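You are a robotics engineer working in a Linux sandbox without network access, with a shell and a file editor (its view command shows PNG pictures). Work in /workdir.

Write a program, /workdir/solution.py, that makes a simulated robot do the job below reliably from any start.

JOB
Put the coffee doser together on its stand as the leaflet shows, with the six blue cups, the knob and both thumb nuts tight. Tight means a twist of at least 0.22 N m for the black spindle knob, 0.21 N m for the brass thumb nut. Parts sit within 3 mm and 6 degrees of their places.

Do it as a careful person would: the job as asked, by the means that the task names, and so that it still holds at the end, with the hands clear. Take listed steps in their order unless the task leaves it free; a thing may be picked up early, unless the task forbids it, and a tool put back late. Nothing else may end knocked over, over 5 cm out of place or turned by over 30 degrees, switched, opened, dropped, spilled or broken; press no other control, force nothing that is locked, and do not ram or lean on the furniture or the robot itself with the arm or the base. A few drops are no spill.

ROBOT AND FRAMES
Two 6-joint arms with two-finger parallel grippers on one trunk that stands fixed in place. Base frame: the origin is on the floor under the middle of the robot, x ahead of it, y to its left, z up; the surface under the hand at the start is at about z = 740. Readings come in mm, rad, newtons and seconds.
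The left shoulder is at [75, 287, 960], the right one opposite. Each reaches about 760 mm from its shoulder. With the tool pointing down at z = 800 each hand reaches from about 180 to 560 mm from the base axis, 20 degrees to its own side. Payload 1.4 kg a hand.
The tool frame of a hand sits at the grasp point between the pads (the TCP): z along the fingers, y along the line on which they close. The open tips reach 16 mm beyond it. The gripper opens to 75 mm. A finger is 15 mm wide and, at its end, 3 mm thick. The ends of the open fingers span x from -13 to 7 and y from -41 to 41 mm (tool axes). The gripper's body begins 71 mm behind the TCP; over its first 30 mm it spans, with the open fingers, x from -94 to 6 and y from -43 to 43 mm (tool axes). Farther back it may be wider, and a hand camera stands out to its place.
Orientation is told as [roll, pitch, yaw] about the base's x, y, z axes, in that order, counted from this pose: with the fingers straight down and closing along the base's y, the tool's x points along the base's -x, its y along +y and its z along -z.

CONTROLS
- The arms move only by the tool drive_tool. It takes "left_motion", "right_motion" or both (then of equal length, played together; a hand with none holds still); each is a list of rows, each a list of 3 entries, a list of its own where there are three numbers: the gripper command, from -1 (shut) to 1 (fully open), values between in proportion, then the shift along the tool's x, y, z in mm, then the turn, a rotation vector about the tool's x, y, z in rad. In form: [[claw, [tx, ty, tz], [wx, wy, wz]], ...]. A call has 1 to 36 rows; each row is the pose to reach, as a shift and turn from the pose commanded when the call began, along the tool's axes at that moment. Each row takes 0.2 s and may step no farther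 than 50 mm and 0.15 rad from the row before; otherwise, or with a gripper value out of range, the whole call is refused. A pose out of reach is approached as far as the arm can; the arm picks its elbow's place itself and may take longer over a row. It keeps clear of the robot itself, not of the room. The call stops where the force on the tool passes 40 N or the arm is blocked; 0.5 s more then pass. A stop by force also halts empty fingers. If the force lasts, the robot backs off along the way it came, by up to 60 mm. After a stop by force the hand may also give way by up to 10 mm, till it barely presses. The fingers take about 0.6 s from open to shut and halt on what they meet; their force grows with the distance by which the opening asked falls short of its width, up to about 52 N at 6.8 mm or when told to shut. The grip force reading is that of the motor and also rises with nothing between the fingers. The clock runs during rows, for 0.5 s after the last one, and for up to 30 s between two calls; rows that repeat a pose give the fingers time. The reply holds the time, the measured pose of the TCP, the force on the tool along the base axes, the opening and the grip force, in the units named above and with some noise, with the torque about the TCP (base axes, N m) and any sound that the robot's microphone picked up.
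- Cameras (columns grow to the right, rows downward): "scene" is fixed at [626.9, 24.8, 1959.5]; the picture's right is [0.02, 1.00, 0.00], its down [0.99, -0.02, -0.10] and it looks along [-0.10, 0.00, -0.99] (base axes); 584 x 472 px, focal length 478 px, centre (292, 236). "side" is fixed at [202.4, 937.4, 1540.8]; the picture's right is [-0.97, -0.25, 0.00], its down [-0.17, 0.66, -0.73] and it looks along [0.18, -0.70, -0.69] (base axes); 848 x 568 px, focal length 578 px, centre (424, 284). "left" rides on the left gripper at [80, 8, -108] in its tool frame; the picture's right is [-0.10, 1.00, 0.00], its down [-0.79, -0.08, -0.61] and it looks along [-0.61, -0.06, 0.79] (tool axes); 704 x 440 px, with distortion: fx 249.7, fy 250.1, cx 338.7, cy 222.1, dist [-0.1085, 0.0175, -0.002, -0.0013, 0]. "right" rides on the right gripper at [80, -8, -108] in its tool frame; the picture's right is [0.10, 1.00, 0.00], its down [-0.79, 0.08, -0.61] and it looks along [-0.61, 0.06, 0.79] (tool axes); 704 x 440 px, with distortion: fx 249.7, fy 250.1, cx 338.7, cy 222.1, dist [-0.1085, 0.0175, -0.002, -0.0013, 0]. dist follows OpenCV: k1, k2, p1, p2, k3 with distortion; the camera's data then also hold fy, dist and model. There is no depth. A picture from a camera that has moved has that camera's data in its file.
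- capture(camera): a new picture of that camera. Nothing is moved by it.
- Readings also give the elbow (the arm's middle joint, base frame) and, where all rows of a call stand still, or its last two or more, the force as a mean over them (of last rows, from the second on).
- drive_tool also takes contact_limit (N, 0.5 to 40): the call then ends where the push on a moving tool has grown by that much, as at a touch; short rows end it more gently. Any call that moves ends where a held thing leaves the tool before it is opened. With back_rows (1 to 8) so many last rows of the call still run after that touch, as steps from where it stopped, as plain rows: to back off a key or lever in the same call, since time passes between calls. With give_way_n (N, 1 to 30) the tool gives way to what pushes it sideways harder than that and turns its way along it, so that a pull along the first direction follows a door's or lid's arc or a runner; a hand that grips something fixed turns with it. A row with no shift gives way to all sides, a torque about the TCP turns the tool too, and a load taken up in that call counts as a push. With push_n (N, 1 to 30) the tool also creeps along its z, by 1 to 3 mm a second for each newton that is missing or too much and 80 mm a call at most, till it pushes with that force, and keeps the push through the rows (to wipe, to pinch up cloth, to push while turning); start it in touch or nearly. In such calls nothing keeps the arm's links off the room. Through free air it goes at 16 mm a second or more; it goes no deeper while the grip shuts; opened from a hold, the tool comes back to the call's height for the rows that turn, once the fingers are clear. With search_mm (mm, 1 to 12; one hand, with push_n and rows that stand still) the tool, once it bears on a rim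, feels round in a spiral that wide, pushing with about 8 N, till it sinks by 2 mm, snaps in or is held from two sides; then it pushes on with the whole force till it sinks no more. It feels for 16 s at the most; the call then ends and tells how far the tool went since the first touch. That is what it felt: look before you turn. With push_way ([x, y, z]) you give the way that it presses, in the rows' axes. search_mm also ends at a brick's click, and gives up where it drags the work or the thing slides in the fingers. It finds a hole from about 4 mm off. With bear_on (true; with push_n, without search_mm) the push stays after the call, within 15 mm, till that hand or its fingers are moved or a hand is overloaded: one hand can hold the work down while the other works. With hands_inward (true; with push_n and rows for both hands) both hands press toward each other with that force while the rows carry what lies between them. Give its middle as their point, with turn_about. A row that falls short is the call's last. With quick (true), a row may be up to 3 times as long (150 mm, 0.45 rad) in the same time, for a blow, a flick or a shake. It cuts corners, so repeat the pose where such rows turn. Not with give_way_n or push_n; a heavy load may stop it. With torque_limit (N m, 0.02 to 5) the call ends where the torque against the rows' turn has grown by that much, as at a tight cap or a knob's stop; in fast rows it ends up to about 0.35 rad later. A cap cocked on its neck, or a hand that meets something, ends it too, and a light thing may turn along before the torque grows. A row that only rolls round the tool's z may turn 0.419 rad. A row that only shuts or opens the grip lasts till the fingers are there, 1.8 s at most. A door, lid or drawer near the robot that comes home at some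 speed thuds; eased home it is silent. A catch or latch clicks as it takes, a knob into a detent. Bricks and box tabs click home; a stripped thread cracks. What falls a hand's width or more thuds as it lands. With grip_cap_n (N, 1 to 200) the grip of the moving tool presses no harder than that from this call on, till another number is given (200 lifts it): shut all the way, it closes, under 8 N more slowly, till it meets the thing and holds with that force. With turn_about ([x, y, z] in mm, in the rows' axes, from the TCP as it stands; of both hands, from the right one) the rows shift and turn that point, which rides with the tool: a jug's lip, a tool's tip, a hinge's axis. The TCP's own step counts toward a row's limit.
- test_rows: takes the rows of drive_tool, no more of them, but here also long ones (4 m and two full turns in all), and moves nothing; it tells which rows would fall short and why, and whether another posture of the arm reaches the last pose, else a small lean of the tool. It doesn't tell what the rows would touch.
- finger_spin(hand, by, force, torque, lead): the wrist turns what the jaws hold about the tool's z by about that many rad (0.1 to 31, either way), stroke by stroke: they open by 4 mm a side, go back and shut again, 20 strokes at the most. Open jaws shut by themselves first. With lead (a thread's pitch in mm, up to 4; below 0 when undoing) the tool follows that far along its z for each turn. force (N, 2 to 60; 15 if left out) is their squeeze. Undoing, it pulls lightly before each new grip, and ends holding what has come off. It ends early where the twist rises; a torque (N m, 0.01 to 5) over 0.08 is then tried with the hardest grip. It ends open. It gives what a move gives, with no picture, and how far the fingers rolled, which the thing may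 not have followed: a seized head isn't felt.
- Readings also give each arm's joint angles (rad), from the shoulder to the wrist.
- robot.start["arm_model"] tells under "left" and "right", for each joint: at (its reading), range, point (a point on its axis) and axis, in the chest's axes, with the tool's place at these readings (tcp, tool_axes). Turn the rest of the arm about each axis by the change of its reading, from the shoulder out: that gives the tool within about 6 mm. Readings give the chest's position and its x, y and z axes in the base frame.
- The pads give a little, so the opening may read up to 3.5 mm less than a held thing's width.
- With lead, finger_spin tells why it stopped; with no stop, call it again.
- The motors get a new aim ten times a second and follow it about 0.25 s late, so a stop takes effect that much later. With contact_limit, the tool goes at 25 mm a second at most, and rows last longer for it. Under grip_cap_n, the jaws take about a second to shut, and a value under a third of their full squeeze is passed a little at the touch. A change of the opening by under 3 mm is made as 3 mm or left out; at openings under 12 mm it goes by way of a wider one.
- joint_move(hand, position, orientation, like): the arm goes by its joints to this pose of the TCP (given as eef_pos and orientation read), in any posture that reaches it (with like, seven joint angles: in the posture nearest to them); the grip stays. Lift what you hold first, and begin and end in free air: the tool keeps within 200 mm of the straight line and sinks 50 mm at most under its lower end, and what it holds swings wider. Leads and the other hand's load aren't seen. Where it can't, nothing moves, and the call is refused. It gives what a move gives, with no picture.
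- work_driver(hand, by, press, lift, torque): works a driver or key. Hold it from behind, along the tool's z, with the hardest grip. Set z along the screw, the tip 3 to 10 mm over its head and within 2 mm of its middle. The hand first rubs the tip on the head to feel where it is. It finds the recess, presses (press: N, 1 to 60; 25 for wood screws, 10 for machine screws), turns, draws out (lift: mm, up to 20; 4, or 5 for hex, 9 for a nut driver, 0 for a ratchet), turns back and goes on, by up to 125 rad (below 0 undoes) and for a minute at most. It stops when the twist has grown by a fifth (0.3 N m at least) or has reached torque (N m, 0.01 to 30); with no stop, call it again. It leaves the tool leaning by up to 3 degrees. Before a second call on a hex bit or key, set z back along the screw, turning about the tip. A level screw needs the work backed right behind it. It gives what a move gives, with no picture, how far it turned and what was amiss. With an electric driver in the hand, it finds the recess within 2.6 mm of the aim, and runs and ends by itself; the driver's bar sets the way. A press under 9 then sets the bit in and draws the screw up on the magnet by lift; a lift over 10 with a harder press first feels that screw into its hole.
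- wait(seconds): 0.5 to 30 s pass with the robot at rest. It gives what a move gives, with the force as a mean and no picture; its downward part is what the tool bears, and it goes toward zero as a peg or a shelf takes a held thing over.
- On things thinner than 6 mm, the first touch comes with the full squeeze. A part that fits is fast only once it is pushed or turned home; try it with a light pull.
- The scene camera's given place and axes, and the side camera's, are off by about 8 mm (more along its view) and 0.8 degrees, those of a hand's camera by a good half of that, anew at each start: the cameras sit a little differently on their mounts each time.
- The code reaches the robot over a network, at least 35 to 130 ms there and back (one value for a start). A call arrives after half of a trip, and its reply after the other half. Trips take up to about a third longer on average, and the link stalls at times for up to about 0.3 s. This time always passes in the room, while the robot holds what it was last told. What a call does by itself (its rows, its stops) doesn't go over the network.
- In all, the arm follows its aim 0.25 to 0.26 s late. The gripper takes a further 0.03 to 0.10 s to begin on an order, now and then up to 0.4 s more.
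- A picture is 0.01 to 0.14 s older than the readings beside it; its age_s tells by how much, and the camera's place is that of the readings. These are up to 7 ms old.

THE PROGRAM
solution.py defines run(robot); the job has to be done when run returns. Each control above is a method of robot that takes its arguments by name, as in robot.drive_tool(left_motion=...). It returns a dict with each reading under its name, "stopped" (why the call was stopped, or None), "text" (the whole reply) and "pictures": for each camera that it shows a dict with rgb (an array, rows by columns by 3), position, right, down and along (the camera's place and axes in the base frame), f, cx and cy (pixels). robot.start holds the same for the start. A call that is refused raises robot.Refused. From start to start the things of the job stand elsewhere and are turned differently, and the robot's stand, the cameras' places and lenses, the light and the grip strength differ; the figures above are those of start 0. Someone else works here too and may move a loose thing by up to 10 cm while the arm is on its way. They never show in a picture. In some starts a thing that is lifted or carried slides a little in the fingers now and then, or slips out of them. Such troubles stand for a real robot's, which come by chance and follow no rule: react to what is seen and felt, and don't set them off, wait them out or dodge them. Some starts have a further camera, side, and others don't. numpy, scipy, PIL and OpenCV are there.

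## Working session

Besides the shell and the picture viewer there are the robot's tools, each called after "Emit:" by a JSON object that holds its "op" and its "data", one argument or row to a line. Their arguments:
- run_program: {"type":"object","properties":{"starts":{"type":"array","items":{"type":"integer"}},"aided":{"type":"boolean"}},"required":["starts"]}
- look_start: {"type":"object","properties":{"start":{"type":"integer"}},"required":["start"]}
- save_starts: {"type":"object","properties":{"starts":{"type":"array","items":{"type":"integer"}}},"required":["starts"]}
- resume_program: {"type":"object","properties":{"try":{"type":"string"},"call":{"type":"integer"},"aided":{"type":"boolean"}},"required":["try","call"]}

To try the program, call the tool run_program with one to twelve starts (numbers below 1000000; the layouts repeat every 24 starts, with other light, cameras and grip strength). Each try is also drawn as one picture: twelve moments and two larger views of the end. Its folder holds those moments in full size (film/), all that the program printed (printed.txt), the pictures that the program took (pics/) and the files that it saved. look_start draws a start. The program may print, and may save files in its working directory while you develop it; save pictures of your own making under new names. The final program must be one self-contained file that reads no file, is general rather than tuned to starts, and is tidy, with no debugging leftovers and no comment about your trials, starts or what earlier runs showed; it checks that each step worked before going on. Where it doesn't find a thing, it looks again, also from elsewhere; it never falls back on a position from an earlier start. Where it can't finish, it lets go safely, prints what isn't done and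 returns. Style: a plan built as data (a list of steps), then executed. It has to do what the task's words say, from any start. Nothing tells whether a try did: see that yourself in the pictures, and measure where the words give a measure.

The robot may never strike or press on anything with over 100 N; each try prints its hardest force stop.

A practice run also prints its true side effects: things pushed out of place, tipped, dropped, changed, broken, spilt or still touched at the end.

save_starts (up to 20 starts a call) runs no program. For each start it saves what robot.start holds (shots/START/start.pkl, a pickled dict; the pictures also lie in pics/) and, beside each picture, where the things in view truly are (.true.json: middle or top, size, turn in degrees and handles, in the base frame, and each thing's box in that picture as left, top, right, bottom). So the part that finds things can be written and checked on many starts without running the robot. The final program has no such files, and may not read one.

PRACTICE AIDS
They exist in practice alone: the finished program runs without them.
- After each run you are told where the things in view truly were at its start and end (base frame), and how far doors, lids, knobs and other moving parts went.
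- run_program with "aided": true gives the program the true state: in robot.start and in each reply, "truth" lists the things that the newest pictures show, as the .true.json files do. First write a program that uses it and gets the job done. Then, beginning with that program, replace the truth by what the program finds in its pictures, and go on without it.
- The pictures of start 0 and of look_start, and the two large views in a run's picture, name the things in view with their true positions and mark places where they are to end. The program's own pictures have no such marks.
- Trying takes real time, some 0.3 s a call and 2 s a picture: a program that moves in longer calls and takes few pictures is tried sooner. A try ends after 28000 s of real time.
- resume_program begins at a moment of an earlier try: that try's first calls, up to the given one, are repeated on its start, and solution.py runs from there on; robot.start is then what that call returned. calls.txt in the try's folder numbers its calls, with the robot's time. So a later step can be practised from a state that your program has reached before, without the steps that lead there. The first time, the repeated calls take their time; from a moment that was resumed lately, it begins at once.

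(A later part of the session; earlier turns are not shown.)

```bash
cd /workdir; cat src/e_arm.py src/f_bench.py
```

```text
# ---------------------------------------------------------------- one arm

OPEN = 75.0
FRICTION = np.array([7.4, 13.0, 8.0, 8.0, 9.2, 7.0]) * 1e-3       # how far each joint trails its command
PLAY = np.array([2.4, 0, 0, 0, 1.2, 0]) * 1e-3                    # how far its reading runs ahead of it
STIFFNESS = np.array([80.0, 80.0, 80.0, 40.0, 10.0, 10.0])        # N m / rad
MID_POSTURE = np.array([0, 0.7, 1.2, 1.0, 1.57, 0])
# What may differ between read and true pose: the joints' zeros, sag and gain, the tool's seat and the shoulder's.
FLAW_SIZES = np.r_[[0.04] * 6, [0.01] * 6, [0.01] * 6, 3, 3, 3, [0.01] * 3, 15, 15, 4, 0.008, 0.008, 0.02]


class Trouble(Exception):
    """A step went wrong in a way that a new attempt may mend."""


def gravity(side, q, load):
    """The torque that the arm's weight and its load put on each joint."""
    tool, points, axes = chain(side, q)
    centres = [(points[..., k, :] + points[..., k + 1, :]) / 2 for k in (1, 2, 3)]
    centres += [origin(tool) - 110 * tool[..., :3, 2] - 35 * tool[..., :3, 0], origin(tool)]
    torque = 0
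    for centre, mass, last in zip(centres, (1.5, 1.0, 0.7, 0.9, load), (1, 2, 3, 5, 5)):
        lever = np.cross(centre[..., None, :] - points, -UP * 9.81e-3 * mass)
        torque = torque + (axes * lever).sum(-1) * (np.arange(6) <= last)
    return torque


def flawed(side, q, load, flaws):
    """The tool's true pose at these readings."""
    zero, sag, gain, seat, base = np.moveaxis(flaws.reshape(flaws.shape[:-1] + (5, 6)), -2, 0)
    tool = chain(side, q + zero + sag * gravity(side, q, load) + gain * (q - MID_POSTURE))[0]
    mount = shift(*shoulder(side))
    return twisted(mount, base) @ inv(mount) @ tool @ twisted(np.eye(4), seat)


def eased(count):
    """Shares of a way for so many rows, with a soft start and a softer end."""
    u = np.arange(1, count + 1) / count
    return np.clip(u + (np.sin(np.pi * u) * 0.15 - np.sin(2 * np.pi * u) * 0.07), 0, 1)


class Arm:
    """Moves one arm by true poses: it learns how its readings err and makes up for the joints' friction."""

    def __init__(self, robot, hand):
        self.robot, self.hand, self.side = robot, hand, SIDE[hand]
        self.flaws, self.flaw_doubt = np.zeros(30), np.diag(FLAW_SIZES ** 2)
        self.sightings, self.latest = [], None
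        self.mount = nominal_mount(self.side)
        self.opening, self.load, self.held, self.hold, self.least_gap = OPEN, 0.0, None, None, 0.0
        self.bias, self.drag = np.zeros(6), np.zeros(6)
        self.aim = self.q = np.delete(robot.start[hand + '_joint angles'], 2)
        self.read(robot.start)

    def read(self, reply):
        q = np.delete(reply[self.hand + '_joint angles'], 2)
        position = origin(chain(self.side, q)[0])
        J = jacobian(self.side, q, position)[:3]
        q = q + np.linalg.solve(J.T @ J + 1.2e5 * np.eye(6), J.T @ (reply[self.hand + '_eef_pos'] - position))
        pulled = np.abs(self.aim - q) > 0.002
        self.q = np.where(pulled, q - PLAY * np.sign(self.aim - q), np.clip(self.q, q - PLAY, q + PLAY))
        self.gap = reply[self.hand + '_finger_gap']
        self.reply, self.reading = reply, q

    # ---- read and true poses

    def pose_at(self, q):
        T = flawed(self.side, q, self.load, self.flaws)
        if self.latest is None:
            return T
        seen_at, rest = self.latest
        return twisted(T, rest * np.exp(-(norm(q - seen_at)[..., None] / 0.8) ** 2))

    def pose(self):
        return self.pose_at(self.q)

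    def skeleton(self):
        """Points along the middle of the arm and the hand."""
        tool, joints, _ = chain(self.side, self.q)
        corners = [*joints[1:5], *apply(tool, [(-44, 0, -90), (0, 0, -20)])]
        return np.vstack([segment(a, b, 30)[0] for a, b in zip(corners, corners[1:])] + [origin(tool @ self.mount)])

    def joints_for(self, T):
        read = T
        for _ in range(4):
            q = solve_joints(self.side, read)
            read = chain(self.side, q)[0] @ inv(self.pose_at(q)) @ T
        return solve_joints(self.side, read)

    def true_joints(self, q):
        T = self.pose_at(q)
        T[..., :3, 3] = origin(chain(self.side, q)[0])
        return solve_joints(self.side, T)

    def bend(self, q):
        """The elbow's angle for judging reach.  An elbow that is more bent than it reads can't straighten fully."""
        read, true = q[..., 2], self.true_joints(q)[..., 2]
        return np.minimum(true, read - 0.7 * (true - read))

    def margin(self, q):
        """How far the joints are from their limits, and the elbow from being straight."""
        return np.min([joint_margin(q), joint_margin(self.true_joints(q)), 0.6 * (self.bend(q) - 0.42)], 0)

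    def camera_model(self, q, load):
        """The camera's pose at these readings, and how it changes with each flaw."""
        T = flawed(self.side, q, load, self.flaws) @ self.mount
        nudged = flawed(self.side, q, load, self.flaws + np.diag(FLAW_SIZES * 1e-3)) @ self.mount
        return T, between(T, nudged).T / (FLAW_SIZES * 1e-3)

    def camera_doubt(self):
        J = self.camera_model(self.q, self.load)[1]
        return J @ self.flaw_doubt @ J.T + spread(0.8, 0.8, 0.8, 0.004, 0.004, 0.004)

    def learn(self, camera, information):
        """Fits the arm's flaws anew, with one more picture that tells where its camera truly is."""
        scatter = spread(0.5, 0.5, 0.5, 0.002, 0.002, 0.002)
        self.sightings.append((self.q, self.load, camera, information @ np.linalg.inv(np.eye(6) + scatter @ information)))
        for _ in range(3 if len(self.sightings) < 8 else 1):
            H, b = np.diag(FLAW_SIZES ** -2.0), -self.flaws / FLAW_SIZES ** 2
            for q, load, seen, weight in self.sightings:
                T, J = self.camera_model(q, load)
                miss = between(T, seen)
                if len(self.sightings) > 7:
                    weight = weight / max(1.0, miss @ weight @ miss / 20)
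                H, b = H + J.T @ weight @ J, b + J.T @ weight @ miss
            self.flaw_doubt = np.linalg.inv(H)
            self.flaws = self.flaws + self.flaw_doubt @ b
        self.latest = self.q, between(flawed(self.side, self.q, self.load, self.flaws), camera @ inv(self.mount))

    # ---- moving

    def command(self, control, aim, opening, **arguments):
        """Calls one of the robot's controls, which is to leave the arm with this aim, and checks the reply."""
        try:
            reply = control(**arguments)
        except self.robot.Refused as refusal:
            raise Trouble(f'a move of the {self.hand} arm was refused: {refusal}')
        self.aim, self.opening = np.array(aim), opening
        self.read(reply)
        if reply['stopped'] or 'out of reach' in reply['text']:
            self.aim = self.reading
            raise Trouble(f'the {self.hand} arm was stopped: {reply["stopped"] or "out of reach"}')
        if self.held and not self.grips():
            raise Trouble(f'the {self.held.name} has slipped out')

    def send(self, aims, openings, **options):
        """Commands the joints through these angles, a row each."""
        for i in range(0, len(aims), 36):
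            rows = inv(chain(self.side, self.aim)[0]) @ chain(self.side, np.array(aims[i:i + 36]))[0]
            motion = [[float(np.clip(2 * opening / OPEN - 1, -1, 1)), twist[:3].tolist(), twist[3:].tolist()]
                      for opening, twist in zip(openings[i:], between(np.eye(4), rows))]
            self.command(self.robot.drive_tool, aims[i:i + 36][-1], openings[i:i + 36][-1],
                         **{self.hand + '_motion': motion}, **options)

    def grips(self):
        return self.gap > self.least_gap

    def set_fingers(self, opening):
        self.send([self.aim] * 3, [opening] * 3)

    def rest(self, seconds):
        self.read(self.robot.wait(seconds=seconds))

    def anchor(self):
        """Commands the last aim outright, since a stop leaves the robot's own aim unknown.  Only for free air."""
        T = chain(self.side, self.aim)[0]
        self.command(self.robot.joint_move, self.aim, self.opening, hand=self.hand, position=origin(T).tolist(),
                     orientation=Rotation.from_matrix((T @ DOWN)[:3, :3]).as_euler('xyz').tolist(),
                     like=list(self.reply[self.hand + '_joint angles']))

    def give(self, q, wrench):
        """How far beyond these angles the joints must be commanded to bear the load and exert the wrench."""
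        J = jacobian(self.side, q, origin(chain(self.side, q)[0]))
        wrench = (np.asarray(wrench, float) + np.r_[UP * 9.81 * self.load, 0, 0, 0]) * [1e-3, 1e-3, 1e-3, 1, 1, 1]
        return self.bias + (wrench[..., None, :] @ J)[..., 0, :] / STIFFNESS

    def drive(self, path, opening=None, wrench=None, rest=2, **options):
        """Sets the fingers, then takes the joints along the path of readings, commanding each ahead by its friction.

        `wrench` is what the tool is to exert; without one it is taken to move through free air.  Where the elbow's
        true angle parts from its reading, as near full stretch, the arm goes slowly so that the hand keeps its way."""
        path, start = np.array(path), self.q
        opening = self.opening if opening is None else opening
        aims, before, last = [self.aim] * (opening != self.opening), self.q, self.aim
        stops = np.vstack([start, path])
        drifts = np.abs(np.diff((self.true_joints(stops) - stops)[:, 2]))
        for q, give, drift in zip(path, self.give(path, np.zeros(6) if wrench is None else wrench), drifts):
            self.drag = np.clip(self.drag + (q - before) / 0.002, -1, 1)
            aim = np.clip(q + give + FRICTION * self.drag, JOINT_LOW, JOINT_HIGH)
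            step = between(chain(self.side, last)[0], chain(self.side, aim)[0])
            count = int(max(norm(step[:3]) / 45, norm(step[3:]) / 0.14, drift / 0.01)) + 1
            aims += [last + (aim - last) * (k + 1) / count for k in range(count)]
            before, last = q, aim
        self.send(aims + [last] * rest, [opening] * (len(aims) + rest), **options)
        DEBUG.drive(self, start, path, wrench)  #dbg
        if wrench is None:
            self.bias = self.bias + 0.3 * np.clip(path[-1] - self.q, -0.02, 0.02) * (np.abs(self.q - start) > 0.01)

    def line(self, goal, speed=20.0, start=None):
        """The path of readings along a straight line, at about `speed` mm a row."""
        start = self.pose() if start is None else start
        way = between(start, goal)
        count = int(max(norm(way[:3]), 300 * norm(way[3:])) / speed) + 2
        return self.joints_for(twisted(start, eased(count)[:, None] * way))

    def settle(self, goal, point, within=0.5, tries=8):
        """Nudges the joints, the wrist's most of all, till a point of the tool is where `goal` has it."""
        target = apply(goal, [point])[0]
        weights = np.array([1, 1, 0.3, 40, 40, 40]) ** 2
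        for i in range(tries + 1):
            pose = self.pose()
            at = apply(pose, [point])[0]
            miss = np.r_[target - at, between(pose, goal)[3:]]
            if i == tries or (norm(miss[:2]) < within and abs(miss[2]) < 3 * within and norm(miss[3:]) < 0.015):
                return norm(miss[:2])
            J = jacobian(self.side, self.q, at)
            best = None
            for moving in ([3], [4], [3, 4], [3, 4, 5], [0, 3, 4, 5], [2, 3, 4, 5], [1, 2, 3, 4, 5], [0, 1, 2, 3, 4, 5]):
                step = np.zeros(6)
                step[moving] = np.linalg.solve((J[:, moving].T * weights) @ J[:, moving], (J[:, moving].T * weights) @ miss)
                cost = weights @ (J @ step - miss) ** 2 + (weights @ (0.002 * J[:, moving]) ** 2).sum()
                if best is None or cost < best[0]:
                    best = cost, step
            step, lag = best[1] / max(1, np.abs(best[1]).max() / 0.04), self.aim - self.q - self.give(self.q, np.zeros(6))
            way = np.sign(step) * (np.abs(step) > 0.0008)
            slack = np.clip(0.75 * FRICTION - way * lag, 0, 1.75 * FRICTION)
            aim = np.where(way == 0, self.aim, self.aim + step + way * slack)
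            self.drag = np.where(way == 0, self.drag, way)
            self.send([aim] * 2, [self.opening] * 2)


# ---------------------------------------------------------------- looking at the bench

WORK_AREA = (150, 860, -620, 690)
SURE = {'stand': 1.2, 'leaflet': 1.0, 'holder': 1.75, 'hopper': 1.5}     # scores from which these count as seen
SURE_BY_HAND = {'hopper': 2.15, 'nut': 2.65}
HEADINGS = {'leaflet': np.arange(-12, 13, 3), 'stand': np.arange(-8, 9, 4), 'bridge': np.arange(0, 180, 6)}
CLEAR, FAIR, FAINT = 2.35, 1.6, 1.1                                      # scores for how well a thing shows
DOUBTS = {'loose': spread(3, 3, 0, 0, 0, 0.04), 'placed': spread(0.4, 0.4, 0.3, 0.003, 0.003, 0.02),
          'held': spread(0.8, 0.8, 0.8, 0.015, 0.015, 0.02)}
SLIDE = spread(5, 0.5, 5, 0.01, 0.1, 0.01)
ASTRAY = spread(10, 10, 10, 0.035, 0.035, 0.02)
Fit = namedtuple('Fit', 'quality camera poses support information')


class Bench:
    """What is known of the things on the table, and the ways of finding it out."""

    def __init__(self, robot):
        self.robot, self.things, self.table_colours = robot, [Thing('trunk', np.eye(4))], {}
        self.arms = [Arm(robot, hand) for hand in SIDE]
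        self.denied = []

    def all(self, name, state=None):
        return [thing for thing in self.things if thing.name == name and state in (None, thing.state)]

    def one(self, name):
        return self.all(name)[0]

    def others(self, thing):
        return [other for other in self.things if other is not thing]

    def denials(self, thing):
        """How often a hand has failed to find such a thing at that place."""
        return sum(other.name == thing.name and norm(other.middle() - thing.middle()) < max(20, thing.size / 2)
                   for other in self.denied)

    def deny(self, thing):
        self.denied.append(thing)
        self.things.remove(thing)

    def picture(self, camera):
        view = View(self.robot.capture(camera=camera)['pictures'][camera])
        if camera not in self.table_colours:
            self.table_colours[camera] = view.measure_table(self.things)
        view.table_colour = self.table_colours[camera]
        return view

    # ---- the scene camera

    def overview(self):
        """A picture of the scene, with the camera's pose fitted to the known things."""
        view = self.picture('scene')
        known = [thing for thing in self.things if thing.name in GRIPS or thing.name == 'stand']
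        adjust(view, known, {}, spread(4, 4, 4, 0.004, 0.004, 0.004), (2, 1.5, 1, 1))
        return view

    def standing(self, view, name, spots, things, count):
        rest, yaws = shift(z=TABLE), HEADINGS.get(name, np.zeros(1)) * DEG
        if name != 'hopper':
            return search(view, name, rest @ turn(0, np.pi / 2) if name == 'leaflet' else rest, spots, yaws, things, count)
        found = search(view, name, rest, spots, yaws, things, 3)
        hints = found + search(view, 'holder', rest, spots, yaws, things, 3)
        return found + [self.hopper_in_holder(view, origin(hint.pose), things) for _, hint in hints]

    def fallen(self, view, name, spots, things, count):
        rough = search(view, name, toppled(name), spots[::2], np.arange(0, 360, 20) * DEG, things, count)
        return [pair for _, guess in rough for pair in search_near(view, guess, things)]

    def candidates(self, way, views, name, count):
        """Where the pictures may show such things, standing or fallen, besides the known ones: (score, thing)."""
        things, found = [thing for thing in self.things if (name, thing.name) != ('hopper', 'holder')], []
        spots = grid(*WORK_AREA, 7 if name in ('bridge', 'leaflet') else 4)
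        for view in views:
            if view.mount is None:
                found += way(view, name, spots, things, count)
            else:
                near = spots[norm(spots - origin(view.pose)[:2]) < 650]
                found += [(self.shown_by(views, thing), thing) for _, thing in way(view, name, near, things, count)]
        return apart([(score - 0.3 * (self.denials(thing) + (way == self.fallen)), thing) for score, thing in found], things)

    def find(self, views, name, count):
        """Up to so many new such things, from one picture of the scene or from several of a hand's camera."""
        found = self.candidates(self.standing, views, name, count)
        if name in TOPPLED and sum(score > CLEAR for score, _ in found) < count:
            found = apart(found + self.candidates(self.fallen, views, name, count), [])
        needed = SURE.get(name, 1.8) if views[0].mount is None else SURE_BY_HAND.get(name, 2.4)
        print('   find', name, [(round(float(s), 2), origin(t.pose).round(1).tolist(), round(tilt_of(t.pose) / DEG)) for s, t in found[:count]])  #dbg
        return [thing for score, thing in found[:count] if score > needed]

    def hopper_in_holder(self, view, place, things):
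        """The hopper and the holder under it show only dimly, so they are scored together."""
        hopper = Thing('hopper', shift(*place[:2], TABLE + 6))
        score = polish(view, hopper, things, False)
        holder = Thing('holder', shift(*origin(hopper.pose)[:2], TABLE))
        return score + min(polish(view, holder, things, False), 1.4) - 0.8, hopper

    def missing(self):
        """How many things of each kind have yet to be found."""
        return {name: kind.count - len(self.all(name)) for name, kind in KINDS.items() if kind.count > len(self.all(name))}

    def take_stock(self, views):
        for name, count in self.missing().items():
            if views[0].mount is None or name not in ('leaflet', 'holder'):
                self.things += self.find(views, name, count)

    def gone(self, view):
        """The loose things that have left their places, of those that the arms don't hide from the scene camera."""
        eye, links, gone = origin(view.pose), np.vstack([arm.skeleton() for arm in self.arms]), []
        for thing in self.things:
            if thing.state == 'loose' and norm(np.cross(unit(thing.middle() - eye), links - eye)).min() > 60 + thing.size:
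                probe = Thing(thing.name, thing.pose)
                score = polish(view, probe, self.others(thing), False)
                if score < 0.6 * thing.score - 0.1 or norm(probe.middle() - thing.middle()) > 8:
                    print('   gone', thing.name, origin(thing.pose), round(score, 2), origin(probe.pose))  #dbg
                    gone.append(thing)
                else:
                    thing.score = score
        return gone

    def survey(self):
        """Forgets the things that are gone, and looks for them anew."""
        view = self.overview()
        for thing in self.gone(view):
            self.things.remove(thing)
        self.take_stock([view])
        self.gone(view)         # notes how well each thing shows

    # ---- the hands' cameras

    def hand_view(self, arm):
        view = self.picture(arm.hand)
        view.mount, view.gap, view.pose = arm.mount, arm.gap, arm.pose() @ arm.mount
        return view

    def shows(self, view, thing, instead_of=None):
        """How clearly the picture shows the thing where it is thought to be; NaN if too little of it is in sight."""
        things = self.others(instead_of or thing)
        if len(visible_edges(view, thing, things)[0]) < 0.3 * len(visible_edges(view, thing, None)[0]) + 4:
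            return np.nan
        found = share(adjust(view, [thing], {}, STILL, (1,), things)[0], [thing])
        score = likeness(view, thing, np.zeros((1, 3)), things)[0] + 3 * found
        if score < 2.6: print('   shows', thing.name, round(score, 2), round(found, 2))  #dbg
        return score

    def shown_by(self, views, thing):
        """How clearly the pictures show the thing on the whole; a single one has to show it the better."""
        return np.nanmean([FAINT] + [self.shows(view, thing) for view in views])

    def seek_near(self, view, thing):
        """How clearly the picture shows the thing, which is moved a little if it shows much better so."""
        score, things = self.shows(view, thing), [other for other in self.others(thing) if other.name != 'holder']
        if score < CLEAR:
            for _, probe in search_near(view, thing, things):
                better = self.shows(view, probe, thing)
                if better > max(score + 0.3, FAIR + 0.4):
                    print('   shifted', between(thing.pose, probe.pose))  #dbg
                    thing.pose, score = probe.pose, better
        return score

    def search_for(self, view, thing, pivot, doubt):
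        """Moves the thing about the pivot, within a wide covariance, if the picture shows it clearly better so."""
        things, fits = self.others(thing), []
        for move in (np.eye(4), lock_on(view, [thing], pivot, doubt, things)):
            probe = Thing(thing.name, move @ thing.pose)
            support = adjust(view, [probe], {probe: DOUBTS['held']}, STILL, (2, 1.5, 1, 1), things)[0]
            fits.append((share(support, [probe]), probe.pose))
        moved = between(pivot, fits[1][1] @ inv(fits[0][1]) @ pivot)
        print('   slide', fits[0][0], fits[1][0], between(fits[0][1], fits[1][1]) * [1, 1, 1, 1e3, 1e3, 1e3]) if fits[1][0] > fits[0][0] + 0.03 else 0  #dbg
        if fits[1][0] > fits[0][0] + 0.06 + 0.02 * min(moved @ np.linalg.solve(doubt + DOUBTS['held'], moved), 10):
            print('   SLID')  #dbg
            thing.pose = fits[1][1]

    def follow_slide(self, arm, view):
        """Finds the held thing anew if it has slid between the pads."""
        tool = view.pose @ inv(arm.mount)
        axes = np.kron(np.eye(2), tool[:3, :3])
        arm.held.pose = tool @ inv(arm.hold)
        self.search_for(view, arm.held, tool, axes @ SLIDE @ axes.T)
        arm.hold = inv(arm.held.pose) @ tool

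    def fit_view(self, arm, view, doubts, doubt):
        """Fits the camera and the things near it to the picture, and leaves all as it was."""
        camera = view.pose
        near = [thing for thing in self.things if thing.name not in ('leaflet', 'trunk', 'holder')
                and norm(thing.middle() - origin(camera)) < 330 + 2 * thing.size]
        doubts = {**{thing: DOUBTS[thing.state] for thing in near if thing.state in DOUBTS}, **doubts}
        before = {thing: thing.pose for thing in near}
        if doubt[3:, 3:].trace() > 0.02 ** 2:
            view.pose = inv(lock_on(view, [thing for thing in near if thing is not arm.held], camera, doubt)) @ camera
        if arm.held:
            arm.held.pose = view.pose @ inv(arm.mount) @ inv(arm.hold)
        support, information = adjust(view, near, doubts, doubt, others=[t for t in self.things if t not in near])
        firm = [thing for thing in near if thing.state in ('fixed', 'placed') and thing in support]
        quality = share(support, firm) if sum(len(support[thing]) for thing in firm) > 80 else None
        fit = Fit(quality, view.pose, {thing: thing.pose for thing in support}, support, information)
        view.pose = camera
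        for thing in near:
            thing.pose = before[thing]
        return fit

    def look(self, arm, doubts=None, view=None):
        """Takes a picture with the hand's camera and learns from it the hand's pose and those of the things in sight."""
        for patient in (True, False):
            view, doubt = view or self.hand_view(arm), arm.camera_doubt()
            if arm.held:
                self.follow_slide(arm, view)
            fit = self.fit_view(arm, view, doubts or {}, doubt)
            if fit.quality is not None and fit.quality < 0.55:
                wide = self.fit_view(arm, view, doubts or {}, doubt + ASTRAY)
                print('   wide', fit.quality, wide.quality)  #dbg
                fit = wide if (wide.quality or 0) > fit.quality + 0.06 else fit
            surprise = between(view.pose, fit.camera)
            if not patient or surprise @ np.linalg.solve(doubt + ASTRAY / 16, surprise) < 16:
                break
            print('   surprise', surprise * [1, 1, 1, 1e3, 1e3, 1e3])  #dbg
            arm.rest(3.0)
            view = None
        predicted = view.pose  #dbg
        view.pose, view.support = fit.camera, fit.support
        seen = [thing for thing in fit.poses if share(fit.support, [thing]) > (0.3 if thing.name == 'hopper' else 0.4)]
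        for thing in seen:
            thing.pose = fit.poses[thing]
        if arm.held in seen:
            arm.hold = inv(arm.held.pose) @ view.pose @ inv(arm.mount)
        if any(thing is not arm.held for thing in seen):
            arm.learn(view.pose, fit.information)
        DEBUG.look(self, arm, view, predicted)  #dbg
        return view
```

```bash
cd /workdir; cat src/g_planner.py src/h_skills.py
```

```text
# ---------------------------------------------------------------- keeping clear of things

TAUT = 0.45                                 # the elbow's angle at the longest reach that is used
BERTH = {'trunk': 18, 'leaflet': 10}        # these are known less well, so they are given more room


@lru_cache
def hand_surfaces(step):
    return (np.vstack([hull.surface(step) for hull in FINGER]), np.vstack([hull.surface(2.5 * step) for hull in BODY]),
            CAMERA_CASE.surface(2 * step))


def hand_cloud(arm, opening, step):
    """Points on the hand in its tool frame, and the room that each of them needs."""
    finger, body, case = hand_surfaces(step)
    stalk = segment(apply(arm.mount, [(0, 0, -14)])[0], (0, 0, -150), 10)[0]
    points = np.vstack([apply(f, finger) for f in finger_frames(opening)] + [body, stalk, apply(arm.mount, case)])
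    return points, np.r_[np.tile(3 * ramp(finger[:, 2], -10, -50), 2), [3] * len(body), [6] * len(stalk), [1] * len(case)]


def clearance(arm, q, opening, things, step=4.0, carried=None):
    """How near the arm comes to the table and to each of the things at each of these readings, up to 20 mm."""
    points, room = hand_cloud(arm, opening, step)
    if carried is not None:
        points, room = np.vstack([points, carried]), np.r_[room, np.zeros(len(carried))]
    tool = arm.pose_at(q)
    read, joints, _ = chain(arm.side, q)
    shares = np.linspace(0, 1, 4)[:, None]
    links = [joints[:, k, None] + shares * (joints[:, k + 1, None] - joints[:, k, None]) * 0.8 ** (k == 2) for k in (2, 3)]
    points = np.concatenate([apply(tool, points), apply(tool @ inv(read), np.concatenate(links, 1))], 1)
    room = np.r_[room, [45] * 8]
    low, high = points.min(0) - room[:, None], points.max(0) + room[:, None]
    gaps = [(points[..., 2] - TABLE - room).min(1)]
    for thing in things:
        extra = BERTH.get(thing.name, 0)
        body = apply(thing.pose, skin(thing.name))
        start, end = body.min(0) - 22 - extra, body.max(0) + 22 + extra
        some = np.flatnonzero(((high > start) & (low < end)).all(1))
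        P, needs = points[:, some], room[some, None]
        poses, which = np.nonzero(((P > start - needs) & (P < end + needs)).all(2))
        P, gap = thing.local(P[poses, which]), np.full(len(q), 20.0)
        P[:, 2] = np.where(P[:, 2] > thing.low, np.maximum(P[:, 2], thing.waist), P[:, 2])
        np.minimum.at(gap, poses, np.min([solid.distance(P) for solid in thing.solids], 0) - needs[which, 0] - extra)
        gaps.append(gap)
    return np.array(gaps).T


def gaps_along(arm, path, things):
    """The clearance of the arm and its load from where it is along a path of readings."""
    carried = apply(inv(arm.hold), skin(arm.held.name)) if arm.held else None
    things = [thing for thing in things if thing is not arm.held]
    return clearance(arm, np.vstack([arm.q, path]), max(arm.gap, arm.opening), things, 8.0, carried)


def within_reach(arm, T, bend=0.6):
    """The pose, drawn toward the shoulder till the elbow is bent so much and all joints are within their limits."""
    inward = unit((shoulder(arm.side) - origin(T)) * [1, 1, 0])
    poses = shift(*(np.arange(0, 400, 4)[:, None] * inward).T) @ T
    q = arm.joints_for(poses)
    return poses[((arm.bend(q) > bend) & (arm.margin(q) > 0.01)).argmax()]


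def way_up(arm, height, things):
    """A path of readings that lifts the hand so far: straight up, or at a slant if something is in the way."""
    ways = [UP] + [unit([x, y, z]) for z in (1.5, 0.3) for x, y in ring(1, 8)]
    paths = []
    for way in ways:
        path = arm.line(within_reach(arm, shift(*height * way) @ arm.pose(), TAUT), 10)
        gaps = gaps_along(arm, path, things)
        paths.append((max((np.minimum(gaps[0] - 2, 4) - gaps).max(), 0) + 3 * (way[2] < 1), path))
        if paths[0][0] < 3:
            break
    return min(paths, key=lambda p: p[0])[1]


def route(arm, goal, things):
    """A path of readings to the goal that passes above all things."""
    start, end, routes = arm.pose(), arm.joints_for(goal), []
    hang = 50 if arm.held else 20
    lowest = 0 if norm((origin(goal) - origin(start))[:2]) < 60 else TABLE + 100 + hang
    for height in (lowest, 900, 930, 960, 990, 1020, 1060, 1100):
        tops = [arm.joints_for(within_reach(arm, shift(z=max(height - T[2, 3], 0)) @ T)) if T[2, 3] < height else q
                for T, q in ((start, arm.q), (goal, end))]
        stops = np.array([arm.q, *tops, end])
        ends = between(arm.pose_at(stops[:-1]), arm.pose_at(stops[1:]))
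        marks = np.r_[0, np.cumsum(np.maximum(norm(ends[:, :3]), 280 * norm(ends[:, 3:])) + 1e-6)]
        along = marks[-1] * eased(int(marks[-1] / 28) + 3)
        path = np.stack([np.interp(along, marks, joint) for joint in stops.T], 1)
        gaps = gaps_along(arm, np.stack([(np.vstack([arm.q, path[:-1]]) + path) / 2, path], 1).reshape(-1, 6), things)
        away = np.r_[0, np.c_[(np.r_[0, along[:-1]] + along) / 2, along].ravel()][:, None]
        wanted = np.minimum(np.minimum(gaps[0] - 2 + 0.2 * away, gaps[-1] - 2 + 0.2 * (marks[-1] - away)), 18)
        routes.append((min((gaps - wanted).min(), 1000 * (arm.margin(stops[1:3]).min() + 0.02)), path))
        if routes[-1][0] >= 0:
            break
    lack, path = max(routes, key=lambda r: r[0])
    if lack < 0: print('   route lacks', lack)  #dbg
    if lack < -12:
        raise Trouble(f'the {arm.hand} arm has no free way')
    return path


# ---------------------------------------------------------------- choosing grasps

# width: what the pads meet.  tip: the fingertips' height over the part's foot.  top: where the gripped face ends.
# room: how much wider the fingers pass.  mass is in kg.
# spots: the ways to grip, each at x and y on the part, so much higher, and with a roll and an extra yaw in degrees.
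Grip = namedtuple('Grip', 'width tip top room mass spots')
Spot = namedtuple('Spot', 'cost x y z roll yaw', defaults=(0,) * 6)


def heights(*extra, yaws=(0,)):
    """Spots round the part's axis: the usual one, and higher ones at a rising cost."""
    return [Spot()] + [Spot((k + 1) ** 2, z=z, yaw=yaw) for k, z in enumerate(extra) for yaw in (yaws if k else (0,))]


FINE = (0, 3.3, 6.7)
GRIPS = {
    'plate': Grip(26.0, 12.5, 22.0, 9, 0.26, heights()),
    'rotor': Grip(37.8, 14.0, 36.0, 9, 0.33, heights()),
    'cup': Grip(32.8, 17.0, 36.0, 8, 0.02, heights(10, 18)),
    'disc': Grip(31.4, 9.5, 24.0, 9, 0.26, heights()),
    'spacer': Grip(21.2, 20.0, 45.0, 9, 0.02, heights(13)),
    'knob': Grip(39.0, 7.0, 21.0, 11, 0.03, heights(4, 9, yaws=FINE)),
    'bridge': Grip(46.2, 2.5, 12.0, 8, 0.3, [Spot(abs(x) / 25 + abs(roll) / 4, x=x, roll=roll)
                                              for x in (-45, -32, -20, 20) for roll in (-4, 0, 4)]),
    'nut': Grip(27.6, 3.5, 15.0, 10, 0.05, heights(3, 5, yaws=FINE)),
    'hopper': Grip(3.0, 68.0, 84.0, 17, 0.05, [Spot(y=39), Spot(y=-39)]),
    'lid': Grip(22.4, 15.0, 31.0, 10, 0.05, heights(6, 9.5, yaws=FINE)),
}
LEANS = np.array([-32, -24, -14, 8, 16, 23, 30, 35, 40, 44, 47, 50, 52, 53.5, 55, 56.5, 58, 60, 62, 64]) * DEG
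YAWS = np.arange(36) * 10 * DEG
Grasp = namedtuple('Grasp', 'cost thing arm hold goal')


@lru_cache
def holds_of(name):
    """The tool's poses in the part's frame, by lean, spot and yaw."""
    grip, poses = GRIPS[name], []
    for lean, (_, x, y, z, roll, yaw) in product(LEANS, grip.spots):
        R = turn(0, roll * DEG) @ pointing(0, lean)
        lowest = min(apply(R @ finger, [PAD_FRONT, PAD_BACK, TIP])[:, 2].min() for finger in finger_frames(grip.width))
        ahead, aside, _ = apply(R, [(-1, 0, 14.6 - max((grip.top - grip.tip - z) / 2, 4.5))])[0]
        poses.append(turn(2, YAWS + yaw * DEG) @ shift(x - ahead, y - aside, grip.tip + z - lowest) @ R)
    return np.reshape(poses, (len(LEANS), len(grip.spots), len(YAWS), 4, 4))


def hold_costs(arm, name):
    """What each hold costs in itself: infinite where the hand is in the part's way."""
    grip = GRIPS[name]
    costs = ((LEANS[:, None, None] - 20 * DEG) / (25 * DEG)) ** 2 + np.array(grip.spots)[:, :1] + 0 * YAWS
    if name == 'bridge':
        costs[..., np.arange(36) % 18 > 0] = np.inf
    if name in ('bridge', 'hopper'):
        costs[LEANS > 48 * DEG] += 4        # in so flat a hold these shift between the pads
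    if name != 'hopper':
        points, room = hand_cloud(arm, grip.width + grip.room, 4.0)
        gaps = Thing(name, np.eye(4)).distance(apply(holds_of(name)[:, :, 0], points)) - room
        costs[gaps.min(-1) < 0] = np.inf
    return costs


def reach_costs(arm, tools, rise):
    """What these poses cost the arm if it has to get so much higher too: infinite where it can't."""
    q = arm.joints_for(tools)
    margin = np.minimum(arm.margin(q), arm.margin(arm.joints_for(shift(z=rise) @ tools)) + 0.02)
    costs = 4 * np.exp(-np.maximum(margin, 0) / 0.12) + 0.5 * q[..., 5] ** 2 + 0.5 * (q[..., 4] - 1.57) ** 2
    return np.where(margin > 0.03, costs, np.inf)


def place_costs(arm, name, pose, things, rise, wanted=True):
    """What each hold costs with the part at this pose: infinite where it is out of reach or hits something."""
    tools, grip = pose @ holds_of(name), GRIPS[name]
    costs = np.where(wanted, reach_costs(arm, tools, rise), np.inf)
    fits = np.isfinite(costs)
    if fits.any():
        near = [thing for thing in things if norm(thing.middle() - origin(pose)) < thing.size + 300]
        gaps = clearance(arm, arm.joints_for(tools[fits]), grip.width + grip.room, near)
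        crowding = 4 * np.exp(-gaps[:, 1:] / 3).sum(1) + 2 * np.exp(-gaps[:, 0] / 3) - 3 * np.minimum(gaps.min(1), 0)
        costs[fits] += np.where((gaps > [-2.5] + [0.5] * len(near)).all(1), crowding, np.inf)
    return costs


def pick_costs(bench, part, things):
    """For each arm, what each hold costs with the part where it lies among these things."""
    own = {arm: hold_costs(arm, part.name) for arm in bench.arms}
    things = [thing for thing in things if thing is not part]
    return {arm: own[arm] + place_costs(arm, part.name, part.pose, things, 25, own[arm] < np.inf) for arm in own}


def least(costs):
    return min(arm_costs.min() for arm_costs in costs.values())


def turned_costs(costs):
    """The costs of the holds for each turn of the part in place."""
    return np.array([np.roll(costs, -k, -1) for k in range(len(YAWS))])


def like_turns(name):
    """For each turn of a part: 0 if it leaves the part looking the same, else infinite."""
    return np.where(np.arange(len(YAWS)) % (round(KINDS[name].period / YAWS[1]) or 1) == 0, 0, np.inf)


def best_grasp(thing, arm, at_start, at_goal, goal, turn_costs):
    """The cheapest hold that serves at both ends, where the part may end turned at these costs."""
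    total = at_start + turned_costs(at_goal) + turn_costs[:, None, None, None]
    k, *index = np.unravel_index(total.argmin(), total.shape)
    return Grasp(total.min(), thing, arm, holds_of(thing.name)[tuple(index)], goal @ turn(2, YAWS[k]))


def free_spots(bench, view, thing):
    """Places on the table with room for the part, and what its nearness to other things costs there at each turn."""
    spots = np.vstack([grid(200, 640, -520, 560, 35), origin(thing.pose)[:2]])
    poses = shift(*spots.T, TABLE)[:, None] @ turn(2, YAWS if thing.name == 'bridge' else YAWS[:1])
    rim = outline(thing.solids, UP * 1e4, thing.size / 5)[0] * [1, 1, 0]
    points = apply(poses, np.vstack([rim, rim / 2, rim + 14 * unit(rim)]) + 2 * UP)
    gaps = np.min([other.distance(points + UP * other.waist * (other.name == 'hopper')).min(-1)
                   for other in bench.others(thing)], 0)
    bare = (view.colour_score('table', view.pixels(points)) > 0.5) | (thing.distance(points) < 12)
    costs = np.where((gaps > 0) & (bare.mean(-1) > 0.95), 3 * np.exp(-gaps / 15), np.inf)
    return [(pose[0], cost + 0 * YAWS) for pose, cost in zip(poses, costs) if np.isfinite(cost).any()]


def best_stopover(bench, thing, at_start, at_goal=None, away=0, ghosts=()):
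    """The cheapest way to a place on the table, at least so far away, from which the part can go on in a new hold.

    `at_start` and `at_goal` hold each arm's costs.  `ghosts` are parts that will be there later."""
    name, holds, things = thing.name, holds_of(thing.name), [*bench.others(thing), *ghosts]
    spots = [spot for spot in free_spots(bench, bench.overview(), thing) if norm(origin(spot[0]) - origin(thing.pose)) >= away]

    def plan(pose, turn_costs, at_stop):
        if at_goal:
            turn_costs = turn_costs + np.min([(turned_costs(at_stop[arm]) + at_goal[arm]).min((1, 2, 3)) for arm in at_goal], 0)
        return min((best_grasp(thing, arm, at_start[arm], at_stop[arm], pose, turn_costs) for arm in at_start), key=cost_of)

    def roughly(spot):
        return plan(*spot, {arm: reach_costs(arm, spot[0] @ holds, 0) for arm in bench.arms}).cost

    plans = [plan(*spot, {arm: place_costs(arm, name, spot[0], things, 30) for arm in bench.arms})
             for spot in sorted(spots, key=roughly)[:6]]
    return min(plans, key=cost_of, default=Grasp(np.inf, thing, None, None, None))


def cost_of(grasp):
    return grasp.cost


# ---------------------------------------------------------------- getting about and getting ready

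def parking_pose(arm):
    return shift(*shoulder(arm.side)) @ turn(2, arm.side * 83 * DEG) @ shift(260, 0, 70) @ pointing(0, 12 * DEG)


def parked(arm):
    return norm(origin(arm.pose()) - origin(parking_pose(arm))) < 60


def park(bench, arm):
    if not parked(arm):
        arm.drive(route(arm, parking_pose(arm), bench.things))


def travel(bench, arm, goal):
    for other in bench.arms:
        if other is not arm:
            park(bench, other)
    arm.drive(route(arm, goal, bench.things))


def stand_back(bench):
    """Takes both arms out of the scene camera's way."""
    for arm in bench.arms:
        park(bench, arm)


def look_from(bench, arm, pose):
    travel(bench, arm, within_reach(arm, pose, 0.75))
    return bench.look(arm)


def hunt(bench, views=()):
    """Looks for what is missing with the scene camera, in these pictures, and then from over the table."""
    stand_back(bench)
    bench.survey()
    if views:
        bench.take_stock(views)
    for arm, yaw in product(bench.arms[::-1], (-15, -50, 20)):
        if set(bench.missing()) <= {'leaflet', 'holder'}:
            return
        arm.opening, facing = OPEN, upright(*shoulder(arm.side), arm.side * yaw * DEG)
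        bench.take_stock([look_from(bench, arm, facing @ shift(out, aside, 40) @ pointing(0, lean * DEG))
                          for out, aside, lean in ((420, 50, 25), (400, -50, 15), (330, 0, 5))])


def calibrate(bench, arm):
    """Takes pictures of the stand, to learn where the camera sits and how the arm's readings err, and gives them."""
    stand = origin(bench.one('stand').pose)
    facing = upright(*stand, np.arctan2(*(stand - shoulder(arm.side))[1::-1]))
    travel(bench, arm, within_reach(arm, facing @ shift(-30, 0, 250) @ pointing(0, 12 * DEG), 0.92))
    arm.rest(1.5)
    view = bench.hand_view(arm)
    arm.mount = view.mount = find_mount(view, arm.mount)
    view.pose = arm.pose() @ arm.mount
    print('   mount', between(nominal_mount(arm.side), arm.mount) * [1, 1, 1, 1e3, 1e3, 1e3])  #dbg
    bench.table_colours[arm.hand] = bench.look(arm, view=view).measure_table(bench.things)
    return [look_from(bench, arm, facing @ shift(ahead, aside, height) @ pointing(yaw * DEG, lean * DEG))
            for ahead, aside, height, yaw, lean in [(-40, 90, 200, -35, 30), (-130, 0, 150, 0, 35), (-40, -90, 200, 35, 30),
                                                    (-150, -120, 130, 50, 8), (-150, 120, 130, -50, 8), (20, 0, 190, 0, 42)]]


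def prepare(bench):
    for arm in bench.arms:
        park(bench, arm)
        arm.anchor()
    bench.survey()
    if not bench.all('stand'):
        raise Trouble('the stand is nowhere to be seen')
    views = [view for arm in bench.arms[::-1] for view in calibrate(bench, arm)]
    bench.one('trunk').pose = shift(*np.mean([arm.flaws[24:26] for arm in bench.arms], 0))
    hunt(bench, views)
    DEBUG.save(bench, 'ready')  #dbg
```

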